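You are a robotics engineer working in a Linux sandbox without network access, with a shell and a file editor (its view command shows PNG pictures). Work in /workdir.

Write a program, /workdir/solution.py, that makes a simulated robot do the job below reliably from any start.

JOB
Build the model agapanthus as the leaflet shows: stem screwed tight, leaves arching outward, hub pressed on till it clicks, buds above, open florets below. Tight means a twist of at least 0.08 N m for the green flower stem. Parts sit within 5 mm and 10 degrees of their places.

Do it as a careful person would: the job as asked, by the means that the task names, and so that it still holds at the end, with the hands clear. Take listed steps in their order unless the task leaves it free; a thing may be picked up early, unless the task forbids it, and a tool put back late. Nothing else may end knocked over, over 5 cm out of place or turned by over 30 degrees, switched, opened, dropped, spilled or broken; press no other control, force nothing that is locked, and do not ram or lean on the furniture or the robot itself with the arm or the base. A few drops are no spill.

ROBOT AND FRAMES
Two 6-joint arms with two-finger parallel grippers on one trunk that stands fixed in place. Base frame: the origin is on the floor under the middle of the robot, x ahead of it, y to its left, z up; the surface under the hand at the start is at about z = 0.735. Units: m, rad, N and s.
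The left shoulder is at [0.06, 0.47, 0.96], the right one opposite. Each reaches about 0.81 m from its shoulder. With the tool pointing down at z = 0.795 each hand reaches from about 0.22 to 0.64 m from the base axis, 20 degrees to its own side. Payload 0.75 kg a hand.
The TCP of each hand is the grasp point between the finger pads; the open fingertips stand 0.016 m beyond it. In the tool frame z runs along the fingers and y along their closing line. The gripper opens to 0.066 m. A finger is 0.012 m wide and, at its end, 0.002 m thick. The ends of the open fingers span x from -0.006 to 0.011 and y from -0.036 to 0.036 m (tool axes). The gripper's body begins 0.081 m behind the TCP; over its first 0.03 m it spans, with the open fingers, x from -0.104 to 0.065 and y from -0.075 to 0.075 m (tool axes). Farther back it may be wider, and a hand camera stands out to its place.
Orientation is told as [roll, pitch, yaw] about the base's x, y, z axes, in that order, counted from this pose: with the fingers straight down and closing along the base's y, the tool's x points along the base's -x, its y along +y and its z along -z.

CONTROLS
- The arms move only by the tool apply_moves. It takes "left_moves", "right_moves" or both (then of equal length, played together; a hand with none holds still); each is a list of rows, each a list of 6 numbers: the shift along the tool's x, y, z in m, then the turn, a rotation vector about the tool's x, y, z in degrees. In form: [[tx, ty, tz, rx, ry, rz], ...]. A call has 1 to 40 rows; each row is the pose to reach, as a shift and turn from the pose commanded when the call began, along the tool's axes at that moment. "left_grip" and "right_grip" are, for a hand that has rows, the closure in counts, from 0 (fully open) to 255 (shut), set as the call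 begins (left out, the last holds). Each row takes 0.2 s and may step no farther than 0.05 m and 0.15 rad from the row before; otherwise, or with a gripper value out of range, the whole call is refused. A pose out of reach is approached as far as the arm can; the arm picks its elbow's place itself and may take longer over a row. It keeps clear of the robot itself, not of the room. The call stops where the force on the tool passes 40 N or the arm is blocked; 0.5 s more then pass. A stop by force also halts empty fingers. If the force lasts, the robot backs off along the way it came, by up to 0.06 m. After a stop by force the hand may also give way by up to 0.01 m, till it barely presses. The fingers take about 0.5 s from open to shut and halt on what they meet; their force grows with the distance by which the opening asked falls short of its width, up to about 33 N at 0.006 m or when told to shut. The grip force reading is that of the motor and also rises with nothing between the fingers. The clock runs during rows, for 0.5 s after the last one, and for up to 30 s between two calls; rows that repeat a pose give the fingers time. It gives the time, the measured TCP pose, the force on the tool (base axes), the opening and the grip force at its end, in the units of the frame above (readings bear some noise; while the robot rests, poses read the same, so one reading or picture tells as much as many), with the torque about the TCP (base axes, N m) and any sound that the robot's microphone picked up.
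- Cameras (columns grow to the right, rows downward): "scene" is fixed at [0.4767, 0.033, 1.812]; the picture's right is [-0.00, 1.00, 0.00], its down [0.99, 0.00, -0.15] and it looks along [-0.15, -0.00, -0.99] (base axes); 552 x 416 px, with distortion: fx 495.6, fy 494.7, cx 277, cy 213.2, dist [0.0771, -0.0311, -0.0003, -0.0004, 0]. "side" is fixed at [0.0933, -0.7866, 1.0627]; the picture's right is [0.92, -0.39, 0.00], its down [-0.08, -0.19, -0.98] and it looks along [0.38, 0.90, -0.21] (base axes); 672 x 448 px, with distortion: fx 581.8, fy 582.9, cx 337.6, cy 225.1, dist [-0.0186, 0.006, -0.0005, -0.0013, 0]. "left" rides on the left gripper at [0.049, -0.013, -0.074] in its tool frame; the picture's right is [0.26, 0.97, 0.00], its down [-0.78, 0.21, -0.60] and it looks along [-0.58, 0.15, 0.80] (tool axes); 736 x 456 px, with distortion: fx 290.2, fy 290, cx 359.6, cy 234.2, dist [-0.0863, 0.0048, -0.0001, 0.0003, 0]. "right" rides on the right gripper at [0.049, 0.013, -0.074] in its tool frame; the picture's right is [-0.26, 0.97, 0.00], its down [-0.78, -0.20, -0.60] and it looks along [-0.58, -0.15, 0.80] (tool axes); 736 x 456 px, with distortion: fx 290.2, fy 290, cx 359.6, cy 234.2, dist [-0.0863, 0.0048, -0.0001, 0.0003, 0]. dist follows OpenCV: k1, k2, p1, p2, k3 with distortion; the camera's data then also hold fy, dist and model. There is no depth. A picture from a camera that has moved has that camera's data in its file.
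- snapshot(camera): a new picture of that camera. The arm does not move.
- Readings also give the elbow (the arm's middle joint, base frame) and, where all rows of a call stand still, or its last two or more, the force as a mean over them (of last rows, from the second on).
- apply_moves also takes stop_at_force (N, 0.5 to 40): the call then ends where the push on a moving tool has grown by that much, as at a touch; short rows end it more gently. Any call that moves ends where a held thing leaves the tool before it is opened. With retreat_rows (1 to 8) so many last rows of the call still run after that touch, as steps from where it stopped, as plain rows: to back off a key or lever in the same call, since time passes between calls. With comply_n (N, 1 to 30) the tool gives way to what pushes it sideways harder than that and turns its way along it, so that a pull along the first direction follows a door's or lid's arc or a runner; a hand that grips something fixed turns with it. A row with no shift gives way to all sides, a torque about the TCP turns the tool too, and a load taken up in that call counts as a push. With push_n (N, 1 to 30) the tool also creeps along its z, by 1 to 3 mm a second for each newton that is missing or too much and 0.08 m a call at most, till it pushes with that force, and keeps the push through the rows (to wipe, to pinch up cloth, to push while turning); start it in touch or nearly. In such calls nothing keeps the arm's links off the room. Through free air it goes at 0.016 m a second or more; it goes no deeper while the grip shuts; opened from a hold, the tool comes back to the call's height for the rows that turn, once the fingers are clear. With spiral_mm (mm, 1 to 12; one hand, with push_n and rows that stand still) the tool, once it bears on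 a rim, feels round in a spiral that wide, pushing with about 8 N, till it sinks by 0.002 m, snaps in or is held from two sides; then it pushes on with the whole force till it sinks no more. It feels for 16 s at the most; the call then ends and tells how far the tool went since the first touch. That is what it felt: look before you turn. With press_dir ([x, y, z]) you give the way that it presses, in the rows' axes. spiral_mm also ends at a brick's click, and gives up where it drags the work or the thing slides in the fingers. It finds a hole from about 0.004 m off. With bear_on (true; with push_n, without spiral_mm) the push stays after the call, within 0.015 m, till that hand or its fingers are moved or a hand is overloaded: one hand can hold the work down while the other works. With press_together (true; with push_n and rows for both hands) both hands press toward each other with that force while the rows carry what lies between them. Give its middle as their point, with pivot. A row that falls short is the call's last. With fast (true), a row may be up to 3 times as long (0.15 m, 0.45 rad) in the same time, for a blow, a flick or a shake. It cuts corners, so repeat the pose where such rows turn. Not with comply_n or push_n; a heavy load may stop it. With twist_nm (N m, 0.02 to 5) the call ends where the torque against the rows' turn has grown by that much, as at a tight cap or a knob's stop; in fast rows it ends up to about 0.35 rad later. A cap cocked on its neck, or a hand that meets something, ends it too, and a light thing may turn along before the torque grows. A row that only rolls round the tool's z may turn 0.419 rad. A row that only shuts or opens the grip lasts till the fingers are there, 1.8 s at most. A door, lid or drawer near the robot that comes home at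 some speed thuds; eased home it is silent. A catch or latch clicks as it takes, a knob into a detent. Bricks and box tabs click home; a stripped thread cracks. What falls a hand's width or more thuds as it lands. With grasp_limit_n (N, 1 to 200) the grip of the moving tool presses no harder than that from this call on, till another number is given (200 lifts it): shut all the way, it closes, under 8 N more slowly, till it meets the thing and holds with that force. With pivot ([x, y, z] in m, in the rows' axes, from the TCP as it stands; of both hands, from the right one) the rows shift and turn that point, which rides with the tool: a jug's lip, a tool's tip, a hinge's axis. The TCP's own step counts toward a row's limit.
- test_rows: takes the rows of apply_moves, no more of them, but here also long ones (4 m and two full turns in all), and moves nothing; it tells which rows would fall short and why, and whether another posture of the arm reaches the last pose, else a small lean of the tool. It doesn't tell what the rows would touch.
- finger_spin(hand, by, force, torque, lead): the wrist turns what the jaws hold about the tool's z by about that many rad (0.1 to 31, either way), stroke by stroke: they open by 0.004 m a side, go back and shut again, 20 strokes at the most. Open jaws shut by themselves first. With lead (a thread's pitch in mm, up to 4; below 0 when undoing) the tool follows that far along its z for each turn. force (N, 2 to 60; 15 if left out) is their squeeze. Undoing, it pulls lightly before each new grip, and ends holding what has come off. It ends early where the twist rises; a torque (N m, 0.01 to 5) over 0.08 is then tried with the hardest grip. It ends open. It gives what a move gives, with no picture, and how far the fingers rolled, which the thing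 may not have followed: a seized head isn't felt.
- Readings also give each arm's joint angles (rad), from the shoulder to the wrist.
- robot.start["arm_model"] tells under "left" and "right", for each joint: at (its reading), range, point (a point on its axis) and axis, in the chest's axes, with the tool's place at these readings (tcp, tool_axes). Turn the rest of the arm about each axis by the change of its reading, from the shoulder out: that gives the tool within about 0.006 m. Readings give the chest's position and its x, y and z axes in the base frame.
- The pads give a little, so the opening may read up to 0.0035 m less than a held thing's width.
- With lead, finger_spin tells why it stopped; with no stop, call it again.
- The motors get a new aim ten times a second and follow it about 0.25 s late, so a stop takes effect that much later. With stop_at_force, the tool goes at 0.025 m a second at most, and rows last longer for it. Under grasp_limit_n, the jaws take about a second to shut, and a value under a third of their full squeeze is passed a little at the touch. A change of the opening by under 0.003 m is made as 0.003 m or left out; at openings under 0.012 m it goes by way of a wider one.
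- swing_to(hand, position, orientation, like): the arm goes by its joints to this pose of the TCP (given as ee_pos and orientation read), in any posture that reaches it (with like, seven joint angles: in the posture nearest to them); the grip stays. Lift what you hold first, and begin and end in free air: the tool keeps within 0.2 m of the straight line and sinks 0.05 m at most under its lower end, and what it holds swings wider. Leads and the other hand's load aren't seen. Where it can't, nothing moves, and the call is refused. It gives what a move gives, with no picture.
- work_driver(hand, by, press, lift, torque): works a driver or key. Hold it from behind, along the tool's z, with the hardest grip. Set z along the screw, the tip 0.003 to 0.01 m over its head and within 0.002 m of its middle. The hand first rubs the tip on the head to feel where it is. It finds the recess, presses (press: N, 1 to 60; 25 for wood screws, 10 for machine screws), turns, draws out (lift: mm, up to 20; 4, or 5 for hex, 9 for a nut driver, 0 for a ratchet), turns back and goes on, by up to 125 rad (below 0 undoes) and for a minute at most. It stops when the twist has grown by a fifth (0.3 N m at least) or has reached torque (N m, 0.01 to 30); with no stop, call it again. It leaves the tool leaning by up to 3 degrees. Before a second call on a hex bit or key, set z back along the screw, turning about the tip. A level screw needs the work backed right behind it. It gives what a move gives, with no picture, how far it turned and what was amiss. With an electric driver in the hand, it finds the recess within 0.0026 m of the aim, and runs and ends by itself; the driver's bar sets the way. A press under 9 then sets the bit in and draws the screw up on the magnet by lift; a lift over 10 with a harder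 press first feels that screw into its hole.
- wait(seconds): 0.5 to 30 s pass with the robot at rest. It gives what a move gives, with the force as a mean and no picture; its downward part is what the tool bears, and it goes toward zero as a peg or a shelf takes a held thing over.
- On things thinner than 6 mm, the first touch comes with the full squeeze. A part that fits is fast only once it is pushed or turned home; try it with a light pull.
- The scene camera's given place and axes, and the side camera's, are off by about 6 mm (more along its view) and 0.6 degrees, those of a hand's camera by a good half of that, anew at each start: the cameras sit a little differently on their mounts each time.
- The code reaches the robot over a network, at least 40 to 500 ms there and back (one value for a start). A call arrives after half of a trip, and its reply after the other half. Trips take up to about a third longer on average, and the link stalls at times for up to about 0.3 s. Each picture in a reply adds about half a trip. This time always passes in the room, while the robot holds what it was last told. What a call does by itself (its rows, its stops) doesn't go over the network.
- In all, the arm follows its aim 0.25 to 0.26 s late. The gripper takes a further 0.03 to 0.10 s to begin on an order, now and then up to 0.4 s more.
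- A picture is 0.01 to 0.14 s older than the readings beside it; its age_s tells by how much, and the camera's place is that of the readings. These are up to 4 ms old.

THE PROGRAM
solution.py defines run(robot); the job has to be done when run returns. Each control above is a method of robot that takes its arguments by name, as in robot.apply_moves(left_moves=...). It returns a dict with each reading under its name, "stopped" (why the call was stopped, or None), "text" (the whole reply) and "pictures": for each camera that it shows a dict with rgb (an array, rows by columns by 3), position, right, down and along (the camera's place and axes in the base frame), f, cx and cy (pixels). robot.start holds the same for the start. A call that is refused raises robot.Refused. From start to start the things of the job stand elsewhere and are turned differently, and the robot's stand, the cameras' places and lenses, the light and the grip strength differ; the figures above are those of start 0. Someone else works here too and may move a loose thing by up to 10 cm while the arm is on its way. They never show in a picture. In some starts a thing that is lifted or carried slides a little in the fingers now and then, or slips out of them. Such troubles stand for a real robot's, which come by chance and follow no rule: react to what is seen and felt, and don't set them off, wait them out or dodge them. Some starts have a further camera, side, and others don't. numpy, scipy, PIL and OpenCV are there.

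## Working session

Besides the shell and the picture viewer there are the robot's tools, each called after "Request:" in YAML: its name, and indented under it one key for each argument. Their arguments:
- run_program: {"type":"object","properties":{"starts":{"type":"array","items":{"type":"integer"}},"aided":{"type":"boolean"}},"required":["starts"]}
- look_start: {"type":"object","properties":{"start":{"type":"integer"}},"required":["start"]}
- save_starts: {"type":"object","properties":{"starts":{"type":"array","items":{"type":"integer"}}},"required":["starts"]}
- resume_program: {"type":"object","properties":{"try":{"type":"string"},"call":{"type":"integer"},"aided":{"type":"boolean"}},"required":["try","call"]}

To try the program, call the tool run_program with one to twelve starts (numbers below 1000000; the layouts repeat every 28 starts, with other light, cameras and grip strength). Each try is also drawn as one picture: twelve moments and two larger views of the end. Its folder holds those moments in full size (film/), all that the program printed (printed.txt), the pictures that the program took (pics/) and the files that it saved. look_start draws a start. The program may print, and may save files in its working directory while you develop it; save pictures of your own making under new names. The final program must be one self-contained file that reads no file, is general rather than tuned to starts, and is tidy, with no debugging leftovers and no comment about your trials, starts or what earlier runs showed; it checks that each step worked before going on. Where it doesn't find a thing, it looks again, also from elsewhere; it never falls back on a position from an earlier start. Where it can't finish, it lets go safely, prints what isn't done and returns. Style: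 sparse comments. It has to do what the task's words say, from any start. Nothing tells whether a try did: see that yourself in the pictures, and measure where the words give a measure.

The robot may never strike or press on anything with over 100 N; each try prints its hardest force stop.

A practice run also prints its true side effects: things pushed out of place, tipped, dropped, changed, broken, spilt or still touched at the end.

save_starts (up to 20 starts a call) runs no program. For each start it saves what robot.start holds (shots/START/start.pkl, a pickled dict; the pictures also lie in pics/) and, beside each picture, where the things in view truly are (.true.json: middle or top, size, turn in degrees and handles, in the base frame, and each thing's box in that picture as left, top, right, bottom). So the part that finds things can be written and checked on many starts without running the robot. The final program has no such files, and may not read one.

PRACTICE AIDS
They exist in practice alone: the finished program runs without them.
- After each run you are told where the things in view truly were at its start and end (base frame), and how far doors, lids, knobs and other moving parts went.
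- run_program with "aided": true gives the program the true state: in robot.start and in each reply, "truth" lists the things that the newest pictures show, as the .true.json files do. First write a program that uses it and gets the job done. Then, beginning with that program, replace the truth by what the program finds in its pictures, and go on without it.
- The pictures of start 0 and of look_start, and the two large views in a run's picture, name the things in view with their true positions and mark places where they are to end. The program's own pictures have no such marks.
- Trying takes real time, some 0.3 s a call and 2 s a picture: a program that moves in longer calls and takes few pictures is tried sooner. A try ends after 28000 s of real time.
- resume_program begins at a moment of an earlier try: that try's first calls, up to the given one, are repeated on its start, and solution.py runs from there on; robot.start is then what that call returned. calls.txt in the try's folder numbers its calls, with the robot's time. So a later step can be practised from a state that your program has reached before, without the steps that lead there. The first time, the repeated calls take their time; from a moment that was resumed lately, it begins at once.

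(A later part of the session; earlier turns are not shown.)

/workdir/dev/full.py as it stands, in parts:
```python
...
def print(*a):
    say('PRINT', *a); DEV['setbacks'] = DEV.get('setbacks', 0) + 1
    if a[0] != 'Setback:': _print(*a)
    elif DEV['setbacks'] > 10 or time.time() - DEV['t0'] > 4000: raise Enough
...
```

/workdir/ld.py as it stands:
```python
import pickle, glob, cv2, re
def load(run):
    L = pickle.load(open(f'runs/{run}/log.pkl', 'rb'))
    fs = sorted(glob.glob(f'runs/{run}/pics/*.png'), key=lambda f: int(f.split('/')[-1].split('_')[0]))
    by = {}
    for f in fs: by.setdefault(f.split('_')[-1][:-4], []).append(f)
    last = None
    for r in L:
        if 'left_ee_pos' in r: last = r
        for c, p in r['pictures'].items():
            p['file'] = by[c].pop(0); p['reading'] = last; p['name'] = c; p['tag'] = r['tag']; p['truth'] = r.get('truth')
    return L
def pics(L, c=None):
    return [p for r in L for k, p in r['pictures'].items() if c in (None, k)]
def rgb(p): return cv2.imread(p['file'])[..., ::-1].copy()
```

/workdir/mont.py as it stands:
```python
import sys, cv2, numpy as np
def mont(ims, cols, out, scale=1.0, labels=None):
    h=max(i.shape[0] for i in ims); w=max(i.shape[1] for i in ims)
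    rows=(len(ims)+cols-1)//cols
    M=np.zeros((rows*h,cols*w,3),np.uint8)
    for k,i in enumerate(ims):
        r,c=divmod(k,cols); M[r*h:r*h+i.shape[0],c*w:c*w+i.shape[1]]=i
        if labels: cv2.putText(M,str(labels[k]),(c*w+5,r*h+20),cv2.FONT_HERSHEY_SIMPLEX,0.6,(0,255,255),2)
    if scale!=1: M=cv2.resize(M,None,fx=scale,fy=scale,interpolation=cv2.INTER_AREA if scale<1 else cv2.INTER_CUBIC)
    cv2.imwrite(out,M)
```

```bash
cd /workdir; cat dev/log.py dev/full.py tr.py fits.py rp.py; ls runs/031_start14 runs/031_start14/d
```

```text
# ---- development only
import pickle, time, io, os, sys, traceback, zlib
np.set_printoptions(precision=4, suppress=True, linewidth=200)
DEV = dict(calls=0, t=0.0, t0=time.time(), pics={}, log=None, dumps=0, run=os.getcwd(), truth=None)
SHARED = {k: v for k, v in list(globals().items()) if isinstance(v, Kind)}
SHARED.update({k + '.mesh': v.mesh for k, v in list(SHARED.items())})
SHARED.update({k: v for k, v in list(globals().items()) if isinstance(v, type) and v.__module__ == Kind.__module__})
Grip.__new__.__defaults__ = (0,) * 3
IDS = {id(v): k for k, v in SHARED.items()}
class Pk(pickle.Pickler):
    def persistent_id(s, o): return 'robot' if o is DEV.get('robot', s) else IDS.get(id(o))
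class Un(pickle.Unpickler):
    def persistent_load(s, k): return DEV.get('robot') if k == 'robot' else SHARED[k]
def say(*a):
    with open(DEV['run'] + '/trace.txt', 'a') as f: __import__('builtins').print('[%d t%.0f w%.0f c%.0f]' % (DEV['calls'] + DEV.get('base', 0), DEV['t'], time.time() - DEV['t0'], time.process_time()), *a, file=f)
def dump(name, obj):
    os.makedirs(DEV['run'] + '/d', exist_ok=True); b = io.BytesIO(); Pk(b).dump(obj)
    open(DEV['run'] + '/d/%s.pkl' % name, 'wb').write(b.getvalue())
def undump(path): return Un(open(path, 'rb')).load()
Arm.hold = None
def _wset(s, d): vars(s).update({'lost': [], **d})
Workplace.__setstate__ = _wset
def _vget(s): return {k: v for k, v in vars(s).items() if k not in ('rgb', 'maps', 'free', 'robot', 'image')}
def _vset(s, d):
    import glob
    vars(s).update(d); s.maps = {}
    s.file = sorted(glob.glob('%s/pics/*_%s.png' % (s.run, s.name)), key=lambda f: int(f.split('/')[-1].split('_')[0]))[s.number]
    s.rgb = cv2.imread(s.file)[..., ::-1].copy()
View.__getstate__, View.__setstate__ = _vget, _vset
_vinit = View.__init__
def _vi(s, picture, name, *a): _vinit(s, picture, name, *a); s.number, s.run = picture.get('number', 0), DEV['run']
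View.__init__ = _vi
class Spy:
    def __init__(s, robot):
        s.r, s.start, s.Refused = robot, robot.start, robot.Refused
        DEV['log'] = open('log.pkl', 'wb'); DEV['robot'] = s
        import glob
        for f in glob.glob('pics/*.png'): c = f.split('_')[-1][:-4]; DEV['pics'][c] = DEV['pics'].get(c, 0) + 1
    def __getattr__(s, name):
        def f(**a):
            try: r = getattr(s.r, name)(**a)
            except s.Refused as e: say('REFUSED', name, e); raise
            DEV['calls'] += 1; DEV['t'] = r.get('t', DEV['t'])
            for c, p in (r.get('pictures') or {}).items(): p['number'] = DEV['pics'].get(c, 0); DEV['pics'][c] = p['number'] + 1
            if r.get('truth'): DEV['truth'] = r['truth']
            extra = {k: v for k, v in r.items() if v and k not in ('t', 'text', 'pictures', 'truth') and not k.startswith(('left_', 'right_', 'chest', 'left joints', 'right joints'))}
            if extra: say(name, extra)
            d = {k: v for k, v in r.items() if k != 'pictures'}; d.update(call=name, args=a, n=DEV['calls']); pickle.dump(d, DEV['log']); DEV['log'].flush()
            return r
        return f
def hook(owner, name, after=None, before=None):
    get, put = (owner.__getitem__, owner.__setitem__) if isinstance(owner, dict) else (lambda n: getattr(owner, n), lambda n, v: setattr(owner, n, v))
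    old = get(name)
    def f(*a, **k):
        if before: before(*a, **k)
        r = old(*a, **k)
        if after: after(r, *a, **k)
        return r
    put(name, f)
def show(t): return '%s %s z%s yaw %.0f%s' % (t.kind.name, (t.T[:3, 3] * 1e3).round(1), t.T[:3, 2].round(2), np.degrees(heading(t.T)), ' in ' + t.holder if t.holder else '')
def restore(robot, path):
    Spy(robot); w = undump('/workdir/runs/' + path + '.pkl'); b = w.body if hasattr(w, 'body') else w.place.body; b.read(robot.start); return w
def point(name, obj):
    DEV['dumps'] += 1; n = DEV['calls'] + DEV.get('base', 0); obj.call_number = n; dump('%s_%d' % (name, n), obj); say('POINT %s_%d' % (name, n))
def resume(robot, path):
    Spy(robot); h = undump('/workdir/runs/' + path + '.pkl'); h.body.read(robot.start); DEV['base'] = getattr(h, 'call_number', 57); return h
def overlay(view, lines, scale=2, pad=40):
    uv = np.concatenate([l.uv for l in lines if l.thing.kind is not PLINTH or len(lines) == 1] + [np.zeros((0, 2))])
    if not len(uv): uv = np.array([[0, 0], view.size])
    c = (uv.min(0) + uv.max(0)) / 2; r = max(np.ptp(uv, axis=0).max() / 2 + pad, 60); scale = 240 / r
    M = np.array([[scale, 0, 240 - scale * c[0]], [0, scale, 240 - scale * c[1]]])
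    im = cv2.warpAffine(view.rgb[..., ::-1], M, (480, 480), flags=cv2.INTER_CUBIC)
    for l in lines:
        X, miss = l.misses()
        for p, m, s in zip(view.project(X) * scale + M[:, 2], miss, l.strength): cv2.circle(im, tuple(np.rint(np.clip(p, -1e4, 1e4) * 8).astype(int)), 6, (0, 255, 255) if abs(m) < 1.3 and s > 0.12 else (0, 0, 255), -1, cv2.LINE_AA, 3)
    return im
def fit_shots(r, rig, spreads, views, *a, **k):
    if not DEV.get('shots'): return
    os.makedirs(DEV['run'] + '/f', exist_ok=True); n = DEV['calls'] + DEV.get('base', 0); DEV['shot'] = DEV.get('shot', 0) + 1
    cv2.imwrite(DEV['run'] + '/f/%04d_%03d.jpg' % (n, DEV['shot']), np.hstack([overlay(v, [l for t in r for l in r[t] if l.view is v]) for v in views[-2:]]))
def traced(detail=True):
    DEV['shots'] = True; hook(globals(), 'fit', after=fit_shots)
    if detail: hook(Arm, 'drive', after=lambda r, s, path, *a, **k: say('  drive', len(path), (twist_to(fk(s.hand, path[-1]), fk(s.hand, s.q))[3:] * 1e3).round(1), s.force, s.opening, np.round(k['force'], 1) if 'force' in k else ''))
    hook(Arm, 'travel', after=lambda r, s, g, room: say('travel', s.hand, g.round(2)))
    hook(Arm, 'grip', after=lambda r, s, o, **k: o == 0 and say('grip', s.hand, s.opening))
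    hook(Handler, 'fit', after=lambda r, s, sp, *a, **k: say('measure', np.round([agreement(r[t]) for t in sp], 2), *[show(t) for t in sp]))
    hook(Handler, 'sight', after=lambda r, s, arm, seat: say('sight aside %.1f over mouth %.1f turn %.1f' % (r[0] * 1e3, (r[1] - seat.depth) * 1e3, np.degrees(r[2]))))
    hook(Seat, 'holds', after=lambda r, s, t: s.offset(t.T)[0] < 0.02 and say('HOLDS', r, s.name, (np.array(s.offset(t.T)) * [1e3, 1e3, 57.3]).round(1)))
    def gi(t, g): return int(np.argmin([abs(x.tool[2] - g.tool[2]).sum() if t.kind.round else abs(x.tool - g.tool).sum() for x in GRIPS[t.kind] + FINGERTIP_GRIPS.get(t.kind, [])]))
    hook(Handler, 'take', before=lambda s, t, v: say('TAKE', show(t), v.arm.hand, gi(t, v.grip), round(v.cost, 1)))
    hook(Handler, 'hand_over', before=lambda s, m: say('PASS', m.giver.hand, gi(m.giver.load, m.grip), fk(m.giver.hand, m.posture)[:3, 3].round(2)))
    hook(Handler, 'insert', before=lambda s, seat, v: say('INSERT', seat.name, v.arm.hand, round(v.cost, 1)))
    hook(Handler, 'put_down', before=lambda s, a, *x, **k: say('PUTDOWN', a.hand))
    hook(Workplace, 'forget', before=lambda s, t: say('FORGET', show(t)))
    hook(Workplace, 'add', before=lambda s, t: s.lost and say('ADD', show(t)))
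    hook(Workplace, 'confirm', after=lambda r, s, t, *a: say('confirm', r, round(DEV['settle'], 2), show(t)))
    hook(globals(), 'settle', after=lambda r, *a, **k: DEV.update(settle=r))
    hook(Workplace, 'close_ups', before=lambda s, t, *a, **k: say('CLOSEUPS', t.round(3), [k.name for k in s.missing()]))
    hook(Arm, 'roll', after=lambda r, s, by, c, **k: k and say('  twist %.3f' % (-s.torque @ s.tool[:3, 2])))
_print = print
class Enough(BaseException): pass
def print(*a):
    say('PRINT', *a); DEV['setbacks'] = DEV.get('setbacks', 0) + 1
    if a[0] != 'Setback:': _print(*a)
    elif DEV['setbacks'] > 10 or time.time() - DEV['t0'] > 4000: raise Enough
def truths(b, when):
    DEV['robot'].snapshot(camera='scene'); pickle.dump(DEV['truth'], open('truth_%s.pkl' % when, 'wb'))
def _bget(s): return {k: v for k, v in vars(s).items() if k not in ('fasteners',)}
def _bset(s, d): vars(s).update(d); s.fasteners = {STEM: s.screw, HUB: s.press}
Builder.__getstate__, Builder.__setstate__ = _bget, _bset
Planner.__getstate__ = lambda s: {'place': s.place}
def instrument():
    traced(); DEV['shots'] = False
    def before(s, seat): DEV['shots'] = True; point('%s%d' % (seat.name, s.seats.index(seat)), s)
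    hook(Builder, 'install', before=before)
    hook(Handler, 'shove', before=lambda s, t: say('SHOVE', show(t)))
    hook(Arm, 'drag', after=lambda r, s, m: say('DRAG', m[:2], r[:2].round(3)))
    hook(Builder, 'recover', before=lambda s, t: (setattr(s, 'trouble', (type(t).__name__, getattr(t, 'thing', None))), point('recover', s)))
    hook(Builder, 'finish', after=lambda r, s: point('end', s))
    hook(Workplace, 'hunt', before=lambda s, v: dump('hunt_%d' % (DEV['calls'] + DEV.get('base', 0)), (s, v)))
_run = run
def run(robot):
    try: run_(robot)
    except Enough: _print('DEV STOP')
def run_(robot):
    instrument()
    if not RESUME: return _run(Spy(robot))
    b = resume(robot, RESUME); b.planner.__init__(b.place); vars(b).setdefault('site', b.plinth.T[:3, 3])
    if 'probe' in globals(): return probe(b)
    if 'recover' in RESUME:
        DEV['shots'] = True; kind, thing = b.trouble
        with suppress(Failure): b.recover(Lost(thing) if thing else globals()[kind]())
    b.build(); b.finish()
import pickle, sys
def log(run):
    f = open('runs/%s/log.pkl' % run, 'rb'); out = []
    while True:
        try: out.append(pickle.load(f))
        except Exception: return out
if __name__ == '__main__':
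    L = log(sys.argv[1])
    for n in sys.argv[3:]:
        d = next(d for d in L[::-1] if d['n'] <= int(n) and d.get('truth'))
        print(d['n'], *[{k: v for k, v in t.items() if k not in ('name', 'box')} for t in d['truth'] if sys.argv[2] in t['name']], sep='\n  ')
import sys, glob, cv2, numpy as np
from mont import mont
fs = sorted(glob.glob('runs/%s*/f/*.jpg' % sys.argv[1]) if '_' not in sys.argv[1] else glob.glob('runs/%s/f/*.jpg' % sys.argv[1]))
fs = eval('fs[%s]' % sys.argv[2]) if ':' in sys.argv[2] else [f for f in fs if int(f.split('/')[-1][:4]) in eval('[%s]' % sys.argv[2])]
ims, labels = [], []
for f in fs:
    im = cv2.imread(f)
    for k in range(im.shape[1] // 480): ims.append(im[:, 480 * k:480 * k + 480]); labels.append(f.split('/')[-1][:4])
mont(ims, min(len(ims), 4), 'v/a.png', 1 if len(ims) < 4 else 0.75, labels)
from off import *
import json, sys
from tr import log
class Fake:
    class Refused(Exception): pass
    def __init__(s, run): s.run = run; s.L = {d['n']: d for d in log(run)}; s.n = 0; S = [n for n, d in s.L.items() if d['call'] == 'snapshot']; P = sorted((f for f in glob.glob('runs/%s/pics/*.png' % run) if '/000_' not in f), key=lambda f: int(f.split('/')[-1].split('_')[0])); s.files = dict(zip(S[::-1], P[::-1]))
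    def pic(s, n, cam):
        base = s.files[n][:-4]; assert base.endswith(cam); p = json.load(open(base + '.json')); p['rgb'] = cv2.imread(base + '.png')[..., ::-1].copy(); return p
    def snapshot(s, camera): s.n += 1; return {'pictures': {camera: s.pic(s.n, camera)}}
    def look(s, body, last):
        """views of the run of snapshots that ends at call `last`"""
        n = last
        while s.L[n]['call'] == 'snapshot': n -= 1
        body.robot = s; body.read(s.L[n]); cams = []
        for k in range(last, n, -1):
            if s.L[k]['args']['camera'] in cams: break
            cams.insert(0, s.L[k]['args']['camera'])
        s.n = last - len(cams); return body.look(*cams)
def ck(run, n):
    f = max((f for f in glob.glob('runs/%s/d/*.pkl' % run) if 'hunt' not in f and int(f[:-4].split('_')[-1]) <= n), key=lambda f: int(f[:-4].split('_')[-1]))
    b = undump(f); b.planner.__init__(b.place); return b
def tagged(run, tag, lo, hi):
    return [n for l in open('runs/%s/trace.txt' % run) if l[0] == '[' and ('] ' + tag) in l and lo <= (n := int(l[1:].split()[0])) <= hi]
runs/031_start14:
calls.txt
d
f
film
film.png
log.pkl
pics
printed.txt
solution.py
trace.txt

runs/031_start14/d:
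hunt_139.pkl
hunt_55.pkl
hunt_84.pkl
recover_124.pkl
recover_291.pkl
recover_427.pkl
recover_435.pkl
recover_558.pkl
recover_587.pkl
recover_603.pkl
recover_616.pkl
recover_630.pkl
stem0_148.pkl
stem0_292.pkl
stem0_428.pkl
stem0_436.pkl
stem0_55.pkl
stem0_559.pkl
stem0_577.pkl
stem0_590.pkl
stem0_606.pkl
stem0_619.pkl
stem0_633.pkl
```

```bash
cd /workdir; grep -v -E " (drive|travel) " runs/031_start14/trace.txt | awk '$1>=100 && $1<=200' | cut -c1-220 | head -70
```

```text
(no output)
```

```bash
cd /workdir; cat > tl.py <<'E'
import sys
run, lo, hi = sys.argv[1], int(sys.argv[2]), int(sys.argv[3]); skip = sys.argv[4].split(',') if len(sys.argv) > 4 else ['drive', 'travel']
for l in open('runs/%s/trace.txt' % run):
    if l[0] == '[' and lo <= int(l[1:].split()[0]) <= hi:
        head, rest = l.split('] ', 1)
        if not any(rest.strip().startswith(s) for s in skip): print(head.split()[0][1:], ' '.join(rest.split())[:230])
E
python tl.py 031_start14 55 200 drive,travel,confirm
```

```text
55 POINT stem0_55
55 TAKE floret [305.8 99.4 737.1] z[0.36 0.91 0.2 ] yaw -11 left 10 0.5
57 measure [0.85] floret [306.7 99.2 737. ] z[0.36 0.91 0.22] yaw -10
61 measure [0.92] floret [306.4 99.3 736.9] z[0.37 0.9 0.22] yaw -10
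63 measure [0.94] floret [306.3 99.3 736.9] z[0.37 0.9 0.22] yaw -10
68 grip left 0.0112
70 measure [0.91] floret [-47.6 -1. 20.3] z[ 0.99 0.02 -0.17] yaw 83 in left
70 PUTDOWN left
74 FORGET floret [512. 326.5 763.5] z[-0.95 0.21 0.21] yaw 90
77 CLOSEUPS [0.466 0.337 0.765] ['floret']
84 ADD floret [511.4 327.5 761. ] z[-0.95 0.24 0.22] yaw 88
87 measure [0.97] plinth [462.3 94.6 735.2] z[0. 0. 1.] yaw 6
91 measure [0.97] plinth [462.3 94.7 735.3] z[-0. 0. 1.] yaw 6
94 grip left 0.0053
104 DRAG [-0.08 0.04] [-0.078 0.037]
107 measure [0.95] plinth [385.5 130.9 735.3] z[-0. 0. 1.] yaw 6
107 TAKE stem [ 502.1 -111.9 739. ] z[ 0. -0. 1.] yaw -2 right 2 0.3
110 measure [0.97] stem [ 500.1 -110.2 739. ] z[ 0.02 -0.01 1. ] yaw -2
113 measure [0.98] stem [ 498.5 -108.8 739.2] z[ 0.03 -0.03 1. ] yaw -2
118 grip right 0.0119
120 measure [0.93] stem [86.1 0.9 80.5] z[-0.77 -0. -0.64] yaw 138 in right
120 INSERT stem right 0.2
123 measure [0.97] plinth [385.1 131. 735.4] z[-0. 0. 1.] yaw 6
124 apply_moves {'stopped': 'stopped in row 14 (right hand): the held thing left the tool; the commanded pose is now the measured one', 'heard': 'thud', 'stopped in row 14 (right hand)': 'the held thing left the tool; the commanded po
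124 PRINT Setback: the right arm stopped: stopped in row 14 (right hand): the held thing left the tool; the commanded pose is now the measured one
124 POINT recover_124
127 FORGET stem [384.4 15.6 959. ] z[0.28 0.18 0.94] yaw 89
133 CLOSEUPS [0.401 0.026 0.765] ['stem']
139 ADD stem [507.3 125.4 741.8] z[-0.7 -0.71 0.04] yaw -43
148 measure [0.95] plinth [385.1 130.8 735.3] z[-0. 0. 1.] yaw 6
148 POINT stem0_148
148 TAKE stem [507.3 125.4 741.8] z[-0.7 -0.71 0.04] yaw -43 left 4 0.9
150 measure [0.62] stem [509. 126.3 741.8] z[-0.71 -0.7 0.06] yaw -42
154 measure [0.74] stem [511.2 128.1 741.1] z[-0.71 -0.7 0.08] yaw -42
159 measure [0.79] stem [512.4 128.3 736.9] z[-0.71 -0.69 0.12] yaw -40
164 grip left 0.0125
166 measure [0.83] stem [111.5 0.6 6.3] z[-1. -0.01 0.03] yaw 92 in left
166 INSERT stem left 0.4
169 measure [0.96] plinth [384.9 130.6 735.3] z[0. 0. 1.] yaw 5
172 measure [0.75 0.96] stem [109.4 -0.3 10.2] z[-1. 0. 0.01] yaw 90 in left plinth [385.2 131.4 735.6] z[-0. 0. 1.] yaw 5
172 sight aside 3.9 over mouth 13.5 turn 1.2
179 measure [0.74 0.96] stem [108.6 -0.3 10.4] z[-1. 0. 0.02] yaw 90 in left plinth [385.2 131.3 735.6] z[-0. 0. 1.] yaw 5
179 sight aside 1.2 over mouth 8.3 turn 1.3
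187 measure [0.76 0.94] stem [108.7 -0.3 10.4] z[-1. 0.01 0.02] yaw 90 in left plinth [385.1 131.2 735.6] z[-0. 0. 1.] yaw 5
187 sight aside 0.4 over mouth 1.1 turn 0.1
190 measure [0.75 0.94] stem [108.6 -1.7 9.2] z[-1. 0.02 0.03] yaw 90 in left plinth [385.2 131.3 735.6] z[-0. 0. 1.] yaw 5
190 sight aside 0.1 over mouth 0.9 turn 0.6
193 measure [0.74 0.94] stem [108.6 -1.7 9. ] z[-1. 0.02 0.03] yaw 90 in left plinth [385.2 131.2 735.6] z[-0. 0. 1.] yaw 5
193 sight aside 0.4 over mouth 0.8 turn 0.4
196 measure [0.74 0.94] stem [108.6 -1.9 8.6] z[-1. 0.02 0.03] yaw 90 in left plinth [385.2 131.4 735.7] z[-0. 0. 1.] yaw 5
196 sight aside 0.4 over mouth 0.8 turn 0.5
199 measure [0.75 0.95] stem [108.4 -1.4 8.5] z[-1. 0.01 0.03] yaw 91 in left plinth [385.1 131.3 735.6] z[0. 0. 1.] yaw 5
199 sight aside 1.6 over mouth 3.4 turn 1.0
```

View /workdir/runs/031_start14/film.png

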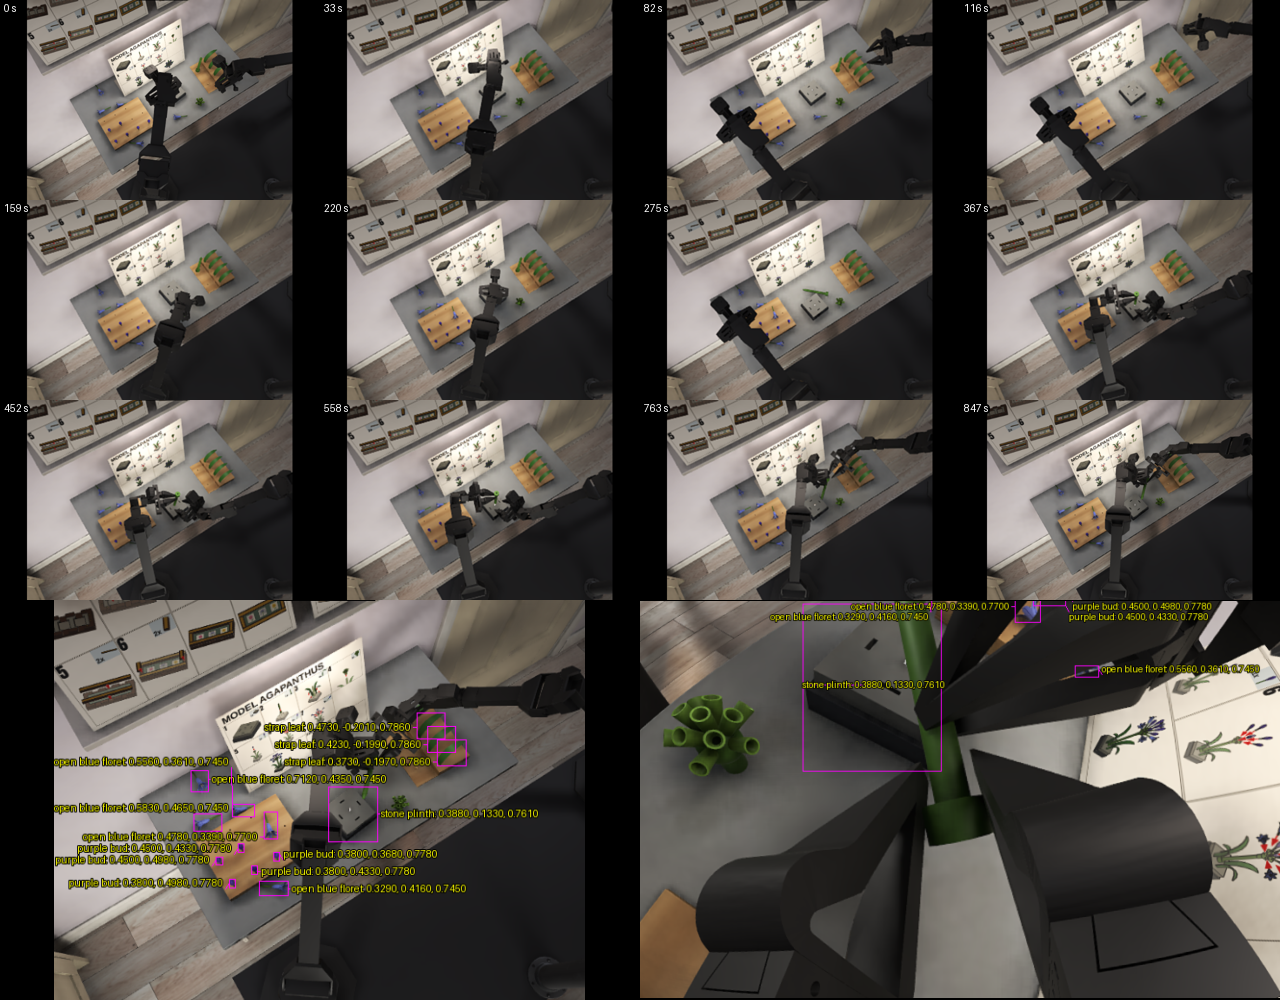

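```bash
cd /workdir; cat src/35_fit.py src/37_find.py; sed -n 1,125p src/30_views.py
```

```text
# ------------------------------------------------- fitting shapes to edges

def hidden(eye, X, blockers):
    """Which points X lie behind one of the (mesh, pose) pairs as seen from the eye."""
    covered = np.zeros(len(X), bool)
    for mesh, T in blockers:
        rays, origin = (X - eye) @ T[:3, :3], carry(inv(T), eye)
        middle, length = mesh.middle - origin, norm(rays, axis=1)
        nearest = rays * np.clip(rays @ middle / length ** 2, 0, 1)[:, None]
        test = np.nonzero(~covered & (norm(nearest - middle, axis=1) < mesh.radius))[0]
        if not len(test):
            continue
        corners = mesh.triangles - origin
        planes = np.cross(corners, np.roll(corners, -1, 1))
        volume = np.sum(planes[:, 0] * corners[:, 2], 1)
        planes, volume = planes[volume < 0].astype(np.float32), volume[volume < 0].astype(np.float32)
        short = (rays[test] * (1 - 0.001 / length[test, None])).astype(np.float32)
        a, b, c = (short @ planes[:, k].T for k in range(3))
        covered[test] = ((a <= 0) & (b <= 0) & (c <= 0) & (a + b + c < volume)).any(1)
    return covered


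class Outline:
    """Samples on the edges of a thing that a view should show, and the edges found across them."""

    def __init__(self, thing, view, blockers, reach, creases):
        self.thing, self.view = thing, view
        mesh, T = thing.mesh, thing.seen_in(view)
        eye = carry(inv(T), view.T[:3, 3])
        facing = np.sum(mesh.normals * (eye - mesh.ends[:, :1]), 2) > 0
        rim = facing[:, 0] != facing[:, 1]
        edge = np.nonzero(rim | (mesh.sharp & facing[:, 0] & creases))[0]
        length = angle(mesh.ends[edge, 0] - eye, mesh.ends[edge, 1] - eye) * view.focal[0] + 1e-9
        total = np.cumsum(length)
        marks = np.arange(0.5, length.sum(), max(2.5, length.sum() / 700))
        k = np.searchsorted(total, marks)
        edge, share = edge[k], ((total[k] - marks) / length[k])[:, None]
        X = mesh.ends[edge, 0] * share + mesh.ends[edge, 1] * (1 - share)
        along = unit(mesh.ends[edge, 1] - mesh.ends[edge, 0])
        out = unit(np.cross(along, X - eye))
        out *= np.where(np.sum(out * mesh.normals[edge].sum(1), 1) < 0, -1, 1)[:, None]
        uv = view.project(carry(T, X))
        across = unit(view.project(carry(T, X + 1e-4 * along)) - uv)[:, ::-1] * [1, -1]
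        across *= np.where(np.sum(across * (view.project(carry(T, X + 1e-4 * out)) - uv), 1) < 0, -1, 1)[:, None]
        keep = np.nonzero(((uv > 4) & (uv < view.size - 5)).all(1))[0]
        keep = keep[~hidden(view.T[:3, 3], carry(T, (X + 1.5e-4 * out)[keep]), blockers)]
        self.X, self.uv, self.across = X[keep], uv[keep], across[keep]
        self.tones, self.rim = mesh.tones[edge[keep]], rim[edge[keep]]
        beside = self.X + 2.0 * out[keep] * norm(self.X - eye, axis=1, keepdims=True) / view.focal[0]
        self.border = self.rim & ~hidden(view.T[:3, 3], carry(T, eye + 4 * (beside - eye)), [(mesh, T)])
        self.weight = self.offset = self.strength = self.filled = np.zeros(len(keep))
        if len(keep) >= 4:
            self.search(reach)

    def search(self, reach):
        steps = np.arange(-reach - 3, reach + 4)
        line = self.uv[:, None] + steps[:, None] * self.across[:, None]
        aside = 0.8 * self.across[:, None, ::-1] * [1, -1]
        image = self.view.rgb.astype(np.float32)
        colour = sum(cv2.remap(image, (line + k * aside).astype(np.float32), None, cv2.INTER_CUBIC,
                               borderMode=cv2.BORDER_REPLICATE) for k in (-1, 0, 1)) / 3
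        change = colour[:, 2:] - colour[:, :-2]
        slope = norm(change, axis=2)
        before, here, after = slope[:, 1:-3], slope[:, 2:-2], slope[:, 3:-1]
        peak = (here > before) & (here >= after)
        place = steps[3:-3] + np.where(peak, 0.5 * (before - after) / np.minimum(before - 2 * here + after, -1e-6), 0)
        like = np.zeros(colour.shape[:2])
        for tone in set(self.tones):
            like[self.tones == tone] = 1.0 if tone == 'hole' else tint(colour[self.tones == tone], tone)
        inner, outer = np.maximum(like[:, 1:-5], like[:, 2:-4]), np.minimum(like[:, 5:-1], like[:, 6:])
        vivid = (self.border & np.isin(self.tones, (*HUES, 'wood', 'black')))[:, None]
        contrast = here / (0.12 * colour[:, 3:-3].mean(2) + 7)
        score = peak * ramp(contrast, 0.3, 2.0) ** 0.7 * inner * (1 - 0.7 * vivid * outer)
        dark = np.isin(self.tones, ('hole', 'black')) & self.rim
        score[dark] *= change[dark, 2:-2].sum(2) > 0
        shifts = grid(*[np.arange(-reach, reach + 1)] * 2) if reach > 3 else np.zeros((1, 2))
        shifts = shifts[norm(shifts, axis=1) <= reach]
        soft = ndimage.grey_dilation(score, structure=np.array([[-0.3, 0, -0.3]]))
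        sure = np.where(self.border | dark, 1.0, 0.4)
        rows = np.arange(len(score))
        votes = sure @ soft[rows[:, None], np.rint(self.across @ shifts.T).astype(int) + reach]
        common = self.across @ shifts[np.argmax(votes * (1 - 0.15 * norm(shifts, axis=1) / reach))]
        best = np.argmax(score / (1 + ((place - common[:, None]) / (0.8 + 0.25 * reach)) ** 2), 1)
        self.offset, self.strength = place[rows, best], score[rows, best]
        self.weight = self.strength * sure
        self.filled = inner[:, reach]

    def misses(self):
        X = carry(self.thing.seen_in(self.view), self.X)
        return X, np.sum((self.view.project(X) - self.uv) * self.across, 1) - self.offset

    def tally(self):
        """How many samples of the outer contour lie on an edge, and how many there are."""
        counted = self.border | (self.tones == 'hole') & self.rim
        return np.sum(counted & (self.strength > 0.12) & (np.abs(self.misses()[1]) < 1.3)), counted.sum()


def fit(rig, spreads, views, others, reaches=(10, 5, 3, 2), learn=False):
    """Moves things, and slightly the cameras, till their outlines lie on the pictures' edges.

    `spreads` maps each thing to how far it may be from its present pose. Returns each thing's outlines.
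    """
    things = list(spreads)
    holders = [thing.holder for thing in things if thing.holder]
    stations = list(dict.fromkeys(view.stations[name] for view in views for name in [view.name] + holders))
    column = {item: 6 * k + np.arange(6) for k, item in enumerate(stations + things)}
    before = {thing: thing.T for thing in things}
    for reach in reaches:
        outlines = []
        for view in views:
            blockers = [(t.mesh, t.seen_in(view)) for t in dict.fromkeys(things + list(others))]
            blockers += [(mesh, station.T @ T) for mesh, station, T in view.robot]
            outlines += [Outline(thing, view, blockers, reach, reach <= 3) for thing in things]
        for scale in (0.6, 0.35, 0.25):
            H, g = np.zeros((6 * len(column),) * 2), np.zeros(6 * len(column))
            for line in outlines:
                view, thing = line.view, line.thing
                X, miss = line.misses()
                uv = view.project(X)
                pull = np.stack([np.sum((view.project(X + 1e-5 * e) - uv) * line.across, 1) for e in np.eye(3)], 1) / 1e-5

                def about(T, R=np.eye(3)):
                    return np.c_[np.cross(X - T[:3, 3], pull) @ R, pull @ R]

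                J, at = [-about(view.T), about(thing.seen_in(view))], [column[view.station], column[thing]]
                if thing.holder:
                    hand = view.stations[thing.holder]
                    J[1:] = about(thing.seen_in(view), hand.tool[:3, :3]), about(hand.T)
                    at.append(column[hand])
                J, at = np.concatenate(J, 1), np.concatenate(at)
                weight = line.weight / (1 + (miss / (0.2 + scale * reach)) ** 2) ** 1.5
                np.add.at(H, np.ix_(at, at), J.T @ (J * weight[:, None]))
                np.add.at(g, at, J.T @ (miss * weight))
            for thing in things:
                at, weight = column[thing], np.asarray(spreads[thing], float) ** -2
                H[at, at] += weight
                g[at] += weight * twist_to(before[thing], thing.T)
                if thing.kind.round:
                    H[np.ix_(at[:3], at[:3])] += 1e6 * np.outer(thing.T[:3, 2], thing.T[:3, 2])
            change = rig.step(stations, H, g, learn)
            for thing in things:
                thing.move(nudged(thing.T, change[column[thing]]), things)
    return {thing: [line for line in outlines if line.thing is thing] for thing in things}


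def agreement(outlines):
    found, expected = np.sum([line.tally() for line in outlines], 0)
    return found / (expected + 6)


# ----------------------------------------------------------- finding things

STANDING = np.array([2e-4, 2e-4, 0.2, 0.01, 0.01, 1e-4])
LOOSE = np.array([0.2, 0.2, 0.2, 0.01, 0.01, 0.005])
CELL = 0.0025
FIELD = np.arange(0.14, 0.86, CELL), np.arange(-0.62, 0.72, CELL)


def backlight(view):
    """How bright it is behind the fingertips of a hand's own picture."""
    around = grid((-0.01, 0.005, 0.02), (-0.03, 0.03), (0.012, 0.025))
    return np.sqrt(view.at(view.rgb.max(2), view.project(carry(view.station.tool, around))) / 255).mean()


def fit_mount(rig, view):
    """Ties a hand's camera to the fingertips that it sees."""
    arm, opening = rig.arms[view.name], view.openings[view.name]
    bodies = [finger(*rings, tone=tone, side=side, opening=opening)
              for side in (1, -1) for rings, tone in (((TIP, KNUCKLE), 'black'), (FINGER_ROOT, None))]
    fingers = Thing(Kind('fingers', *bodies), np.eye(4), view.name)
    view.robot = []
    lines = fit(rig, {fingers: np.repeat([0.005, 0.004], 3)}, [view], [], (36, 20, 10, 5, 4, 4))
    if agreement(lines[fingers]) < 0.7:
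        return False
    arm.given_mount = inv(fingers.T) @ arm.mount
    arm.set(np.zeros(18))
    at = 18 * HANDS.index(view.name) + np.arange(12, 18)
    at_tips = np.c_[skew(arm.mount[:3, 3]), np.eye(3)] / 0.0004
    rig.certainty[np.ix_(at, at)] += at_tips.T @ at_tips
    return True


def best_views(views, X, count, blockers=()):
    """The views that show the points X best, from different sides."""
    def worth(view):
        seen = view.at(view.free, view.project(X)) * ~hidden(view.T[:3, 3], X, blockers)
        return seen.mean() ** 2 * view.focal[0] / norm(view.T[:3, 3] - X.mean(0))

    worths, chosen = np.array([worth(view) for view in views]), []
    sides = np.array([view.T[:3, 3] for view in views]) - X.mean(0)
    while len(chosen) < count and worths.max() > 15:
        chosen.append(worths.argmax())
        worths *= np.minimum(angle(sides, sides[chosen[-1]]) / 0.4, 1) ** 0.5
    return [views[k] for k in chosen]


def standing(things, but=None):
    """The (mesh, pose) pairs of the things that no hand holds."""
    return [(thing.mesh, thing.T) for thing in things if thing is not but and not thing.holder]


def outposts(thing):
    skin = thing.mesh.skin
    return carry(thing.T, skin[::len(skin) // 40])


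def settle(rig, thing, views, known, spread=LOOSE, reaches=(6, 3, 2)):
    """Fits a thing to its best views; returns how well it agrees with them, also without the most telling one."""
    views = best_views(views, outposts(thing), 4, standing(known, thing))
    if len(views) < 2:
        return 0.0
    lines = sorted(fit(rig, {thing: spread}, views, known, reaches)[thing], key=lambda line: line.tally()[0])
    return min(agreement(lines), agreement(lines[:-1]) + 0.2)


def find_bench(points):
    """The pose of the table with its leaflet, from the landmarks on the leaflet."""
    x, y, z = points[(points[:, 2] > TABLE + 0.03) & (points[:, 2] < TABLE + 0.3) & (np.abs(points[:, 0] - 0.65) < 0.25)].T
    if len(x) < 30:
        return None
    foot = x - (z - TABLE) * np.tan(LEAN)
    slants = foot - np.linspace(-0.3, 0.3, 31)[:, None] * y
    on = np.abs(slants - np.median(slants, 1, keepdims=True)) < 0.005
    on = on[on.sum(1).argmax()]
    line, middle = np.polyfit(y[on], foot[on], 1), np.percentile(y[on], [1, 99]).mean()
    return Thing(BENCH, pose(axis_rot(2, -np.arctan(line[0])), [np.polyval(line, middle), middle, TABLE]))


def overhead(views, tone, height):
    """The mean of the views' maps of a tone, laid on a level plane."""
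    X = grid(*FIELD, (height,)).astype(np.float32)
    total, count = 0, 0.3
    for view in views:
        uv = view.project(X).astype(np.float32).reshape(len(FIELD[0]), -1, 2)
        seen = cv2.remap(view.free, uv, None, cv2.INTER_NEAREST)
        total, count = total + seen * (cv2.remap(view.map(tone), uv, None, cv2.INTER_LINEAR) / 255), count + seen
    return (total / count).astype(np.float32)


def footprint(kind):
    """What the plinth's edges, or a board's wood, look like from above."""
    span = np.arange(-1, 1.001, 1 / np.ceil((kind.mesh.radius + 0.02) / CELL))
    cells = grid(span, span) * (len(span) - 1) / 2 * CELL
    if kind is PLINTH:
        near, far = np.sort(np.abs(cells), 1).T
        lines = 3.0 * ((np.abs(far - 0.032) < CELL) & (near < 0.009)) + (np.abs(far - 0.05) < CELL / 2)
        blank = (lines == 0) & (far < 0.047) & (far > 0.014)
        pattern = lines / lines.sum() - blank / blank.sum()
    else:
        off = cKDTree(kind.mesh.skin[:, :2]).query(cells)[0]
        pattern = 2.5 * (off < 0.004) - 1.5 * (off < 0.02)
    return pattern.reshape(len(span), -1).astype(np.float32)


def find_stand(rig, kind, views, known):
    """Looks for the plinth, the rack or the board."""
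    plan = overhead(views, *(('edge', TABLE + 0.0394) if kind is PLINTH else ('wood', TABLE + 0.018)))
    for stand in known:
        if stand.kind in (BOARD, RACK) and kind is not PLINTH:
            cells = (carry(stand.T, 1.05 * stand.mesh.skin)[:, :2] - [FIELD[0][0], FIELD[1][0]]) / CELL
            cv2.fillConvexPoly(plan, cv2.convexHull(cells[:, ::-1].astype(np.int32)), 0)
    pattern, guesses = footprint(kind), []
    for degrees in range(0, 90 if kind is PLINTH else 180, 4):
        match = cv2.filter2D(plan, -1, ndimage.rotate(pattern, degrees, reshape=False, order=1), borderType=cv2.BORDER_CONSTANT)
        i, j = np.unravel_index(match.argmax(), match.shape)
        guesses.append((match[i, j], pose(axis_rot(2, np.radians(degrees)), [FIELD[0][i], FIELD[1][j], TABLE])))
    T = max(guesses, key=lambda guess: guess[0])[1]
    things = [Thing(kind, T @ spin(k * np.pi / 2)) for k in range(4 if kind is RACK else 1)]
    scores = [settle(rig, thing, views, known, STANDING, (12, 6, 3)) for thing in things]
    return things[np.argmax(scores)] if max(scores) > 0.5 else None


class Colours:
    """What the views show of green and blue, apart from the things that are known."""

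    def __init__(self, views, known):
        self.views, self.known, self.open = views, known, {}
        for view, tone in itertools.product(views, HUES):
            clouds = [carry(thing.seen_in(view), skin) for thing in known
                      for skin in (thing.mesh.skins[1:2] if thing.kind is BENCH else thing.mesh.skins_of(tone))]
            self.open[view, tone] = view.free & (1 - view.shade(clouds))

    def share(self, tone, X, views, blur=0):
        """For each point, how much of the tone the views show there."""
        total, count = 0, 0.6
        for view in views:
            uv = view.project(X)
            seen = view.at(self.open[view, tone], uv)
            image = cv2.dilate(view.map(tone), np.ones((2 * blur + 1,) * 2))
            total, count = total + seen * (view.at(image, uv) / 255), count + seen
        return total / count

    def likeness(self, kind, T, views, blur=0):
        shares = [self.share(tone, carry(T, probes), views, blur) for tone, probes in kind.mesh.probes.items()]
        return np.mean([(share ** 2).mean(-1) for share in shares], 0) ** 0.5

    def seeds(self, tone):
        """Points in the room where unexplained patches of a tone meet."""
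        points = [np.zeros((0, 3))]
        for view in self.views:
            _, _, stats, centres = cv2.connectedComponentsWithStats((view.map(tone) > 128) & self.open[view, tone])
            large = [k for k in 1 + np.argsort(-stats[1:, 4])[:12] if stats[k, 4] > 12]
            for ray in view.rays(centres[large]) if large else ():
                lengths = (TABLE + np.arange(0.004, 0.3, 0.004) - view.T[2, 3]) / ray[2]
                points.append(view.T[:3, 3] + lengths[lengths > 0.05, None] * ray)
        points = np.concatenate(points)
        points = points[np.all([(points[:, k] > FIELD[k][0]) & (points[:, k] < FIELD[k][-1]) for k in (0, 1)], 0)]
        share = self.share(tone, points, self.views, 2) - 0.5 * (points[:, 2] - TABLE)
        while len(points) and share.max() > 0.35:
            seed = points[share.argmax()]
            yield seed
            share[norm(points - seed, axis=1) < 0.022] = 0

    def pose_at(self, kind, seed, rng):
        """The pose around a seed in which a part covers most of its colours."""
        around = seed + grid(*[(-0.015, 0, 0.015)] * 2, (0.003,))
        views = best_views(self.views, around, 5, standing(self.known))
        R = np.r_[Rotation.random(700, rng).as_matrix(), rng.choice(kind.rests, 500)[:, :3, :3], np.tile(np.eye(3), (200, 1, 1))]
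        R = axis_rot(2, rng.uniform(0, 2 * np.pi, len(R))) @ R
        anchors = rng.choice(kind.mesh.probes[kind.hue], (2, len(R))).mean(0)
        T = pose(R, seed - (R @ anchors[..., None])[..., 0])
        T[700::2, 2, 3] -= np.minimum(kind.lowest(T[700::2]) - TABLE, 0.025)
        for size, keep in ((1, 60), (0.8, 30), (0.6, 20), (0.4, 10), (0.25, 6), (0.15, 4), (0, 1)) if views else ():
            height = kind.lowest(T) - TABLE
            odd = 15 * np.maximum(-0.004 - height, 0) + 0.05 * ramp(height, 0.003, 0.015)
            T = T[np.argsort(odd - self.likeness(kind, T, views, int(size > 0.7)))[:keep]]
            change = size * rng.normal(size=(480 // keep, keep, 6)) * np.repeat([0.25, 0.004], 3)
            change[0] = 0
            T = (T @ pose(rot(change[..., :3].reshape(-1, 3)).reshape(-1, keep, 3, 3), change[..., 3:] + kind.centre)
                 @ shift(-kind.centre)).reshape(-1, 4, 4)
        return T[0]


def plausible(thing, known):
    """Whether a thing lies on something, and not inside anything."""
    skin = carry(thing.T, thing.mesh.skin)
    gaps = cKDTree(cloud_of(standing(known)), balanced_tree=False).query(skin, distance_upper_bound=0.02)[0]
    return gaps.min() < 0.012 and np.mean(gaps < 0.003) < (0.6 if thing.kind is LEAF else 0.4) and skin[:, 2].min() > TABLE - 0.012


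def find_part(rig, kind, views, known, rng):
    """Looks for a part that is not among the known things, wherever and however it lies."""
    colours = Colours(views, known)
    for seed in itertools.islice(colours.seeds(kind.hue), 5):
        T = colours.pose_at(kind, seed, rng)
        things = [Thing(kind, T)]
        if kind is HUB:
            foot = carry(T, kind.centre) - kind.centre
            things += [Thing(kind, shift(foot) @ spin(np.radians(turn))) for turn in (0, 18, 36, 54)]
        scores = []
        for thing in things:
            scores.append(settle(rig, thing, views, known) * plausible(thing, known))
            if scores[-1] > 0.8:
                break
        if max(scores) > 0.6:
            return things[np.argmax(scores)]
    return None


def find_at(rig, kind, places, views, known):
    """The parts that stand at some of the given places."""
    colours, found = Colours(views, known), []
    for T in places[colours.likeness(kind, places, views, 1) > 0.3]:
        thing = Thing(kind, T)
        if settle(rig, thing, views, known, [0.05, 0.05, 0.05, 0.002, 0.002, 0.001], (4, 2)) > 0.6 and plausible(thing, known):
            found.append(thing)
    return found


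# ------------------------------------------------- pictures and calibration

class Station:
    """Where a camera stood: its expected pose and the small deviation that pictures have shown."""

    def __init__(self, spread, expected=None, calibration=None, q=None):
        self.spread = np.repeat(spread, 3)
        self.expected, self.calibration, self.q = expected, calibration, q
        self.deviation = np.zeros(6)
        self.refresh()

    def refresh(self):
        if self.calibration is not None:
            self.expected = self.calibration.camera(self.q)
        self.T = nudged(self.expected, self.deviation)

    @property
    def tool(self):
        return self.T @ inv(self.calibration.mount)


def ramp(x, low, high):
    return np.clip((x - low) / (high - low), 0, 1)


def tint(rgb, name):
    """How well colours fit a kind of material, from 0 to 1."""
    r, g, b = (rgb[..., k].astype(np.float32) for k in range(3))
    if name == 'green':
        return ramp((2 * g - r - b) / (g + 12), 0.14, 0.36) * ramp((g - b) / (g + 12), 0.05, 0.2)
    if name in ('blue', 'purple'):
        depth = ramp((g + 1) / (b + 2), *((0.42, 0.52) if name == 'blue' else (0.62, 0.5)))
        return ramp((b - g) / (b + 12), 0.1, 0.24) * ramp((b - r) / (b + 12), 0.06, 0.2) * depth
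    if name == 'wood':
        return ramp((r - b) / (r + 12), 0.22, 0.36) * ramp((r - g) / (r + 12), 0.0, 0.08)
    if name == 'edge':
        return np.tanh(8 * np.hypot(*np.gradient(np.log(r + g + b + 30))))
    high, low = np.maximum(np.maximum(r, g), b), np.minimum(np.minimum(r, g), b)
    grey = ramp((high - low) / (high + 25), 0.36, 0.24)
    return grey * ramp(high, 110, 60) if name == 'black' else grey


class View:
    def __init__(self, picture, name, stations, openings):
        self.name, self.stations, self.openings = name, stations, openings
        self.station = stations[name]
        self.rgb = np.ascontiguousarray(picture['rgb'], np.uint8)
        self.focal = np.array([picture['f'], picture.get('fy', picture['f'])], float)
        self.centre = np.array([picture['cx'], picture['cy']], float)
        self.dist = np.array(picture.get('dist', np.zeros(5)), float)
        self.size = np.array(self.rgb.shape[1::-1])
        self.limit = 1.03 * norm(self.normalised(grid((0, 1), (0, 1)) * self.size), axis=1).max()
        self.maps = {}

    @property
    def T(self):
        return self.station.T

    def refresh(self):
        """Follows a change of the calibration."""
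        for station in self.stations.values():
            station.refresh()
        for cached in ('robot', 'free'):
            vars(self).pop(cached, None)

    def normalised(self, uv):
        K = np.array([[self.focal[0], 0, self.centre[0]], [0, self.focal[1], self.centre[1]], [0, 0, 1]])
        uv = np.asarray(uv, float).reshape(-1, 1, 2)
        return cv2.undistortPointsIter(uv, K, self.dist, None, None, (3, 30, 1e-6))[:, 0]

    def rays(self, uv):
        xy = self.normalised(uv)
        return unit(np.c_[xy, np.ones(len(xy))]) @ self.T[:3, :3].T

    def pixels(self, local):
        xy = local[..., :2] / np.maximum(local[..., 2:], 1e-3)
        r2 = np.minimum((xy * xy).sum(-1, keepdims=True), self.limit ** 2)
        k1, k2, p1, p2, k3 = self.dist
        slant = np.array([p2, p1])
        gain = 1 + r2 * (k1 + r2 * (k2 + r2 * k3)) + 2 * np.clip(xy, -2, 2) @ slant[:, None]
        return (xy * gain + r2 * slant) * self.focal + self.centre

    def project(self, X):
        return self.pixels((X - self.T[:3, 3]) @ self.T[:3, :3])

    def map(self, name):
        if name not in self.maps:
            self.maps[name] = (255 * tint(cv2.GaussianBlur(self.rgb, (3, 3), 0.6), name)).astype(np.uint8)
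        return self.maps[name]

    def at(self, image, uv):
        """Values of an image at the pixels uv; 0 outside."""
        ij = np.rint(np.clip(uv, -1, self.size)).astype(int)
        inside = ((ij >= 0) & (ij < self.size)).all(-1)
        ij *= inside[..., None]
        return image[ij[..., 1], ij[..., 0]] * inside

    def shade(self, clouds, margin=2):
        """A mask of the pixels that the convex hulls of the clouds of points cover."""
        mask = np.zeros(self.rgb.shape[:2], np.uint8)
        for cloud in clouds:
            local = carry(inv(self.T), cloud)
            uv = np.clip(self.pixels(local[local[:, 2] > 0.004]), -5000, 5000)
            if len(uv) > 2:
                cv2.fillConvexPoly(mask, cv2.convexHull(np.rint(uv).astype(np.int32)), 1)
        return cv2.dilate(mask, np.ones((2 * margin + 1,) * 2))

    @cached_property
    def robot(self):
        """The parts of the robot that may be in the way."""
        parts = []
        for hand in HANDS:
            station = self.stations[hand]
            meshes = arm_meshes(hand, station.q + station.calibration.zeros, station.tool, self.openings[hand])
            parts += [(mesh, station, inv(station.T) @ T) for mesh, T in meshes[:2 if hand == self.name else None]]
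        return parts

    @cached_property
    def free(self):
        return 1 - self.shade([carry(station.T @ T, mesh.skin) for mesh, station, T in self.robot])


class Rig:
```

```bash
cd /workdir; python fits.py 031_start14 150,159,187; cat off.py | head -30
```

```text
import glob, pickle, os, time
for f in sorted(glob.glob('src/*.py')): exec(compile(open(f).read(), f, 'exec'))
from ld import load, pics, rgb as _rgb
from mont import mont
np.set_printoptions(precision=4, suppress=True, linewidth=200)
NOM = {'left': pose(rot([-0.54388, -0.41898, 1.26332]), [0.049, -0.013, -0.074]), 'right': pose(rot([-0.44805, -0.58337, 1.75938]), [0.049, 0.013, -0.074])}
def mkviews(run):
    L = load(run); rig = Rig(NOM); V = []; fixed = {}; cache = {}
    for p in pics(L):
        r = p['reading']; st = {}
        for h in HANDS:
            if (id(r), h) not in cache: cache[id(r), h] = Station((0.001, 0.0003), calibration=rig.arms[h], q=read_joints(r, h))
            st[h] = cache[id(r), h]
        if p['name'] not in HANDS: st[p['name']] = fixed.setdefault(p['name'], Station((0.012, 0.008), given_pose(p)))
        v = View(dict(p, rgb=_rgb(p)), p['name'], st, {h: r[h + '_opening'] for h in HANDS}); v.tag = p['tag']; v.file = p['file']; v.truth = p['truth']
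        V.append(v)
    return L, rig, V
def ortho(v, T, xr, yr, res=0.0005):
    g = grid(np.arange(*yr, res), np.arange(*xr, res)); X = carry(T, np.c_[g[:, 1], g[:, 0], 0 * g[:, 0]])
    uv = v.project(X).reshape(len(np.arange(*yr, res)), -1, 2).astype(np.float32)
    return cv2.remap(v.rgb, uv, None, cv2.INTER_CUBIC)[..., ::-1], cv2.remap(v.free, uv, None, cv2.INTER_NEAREST)
def calviews(run):
    L,rig,V=mkviews(run)
    HV=[v for v in V if v.name in HANDS]
    rig.mean,rig.certainty,dev,pts=pickle.load(open(f'runs/{run}/cal.pkl','rb'))
    for h,e in zip(HANDS,rig.mean.reshape(2,18)):
        rig.arms[h].set(e.copy())
        m=np.percentile([cv2.cvtColor(v.rgb,cv2.COLOR_RGB2GRAY) for v in HV if v.name==h],75,axis=0)
        for v in HV:
            if v.name==h: v.free=cv2.erode((m>75).astype(np.uint8),np.ones((5,5)))
```

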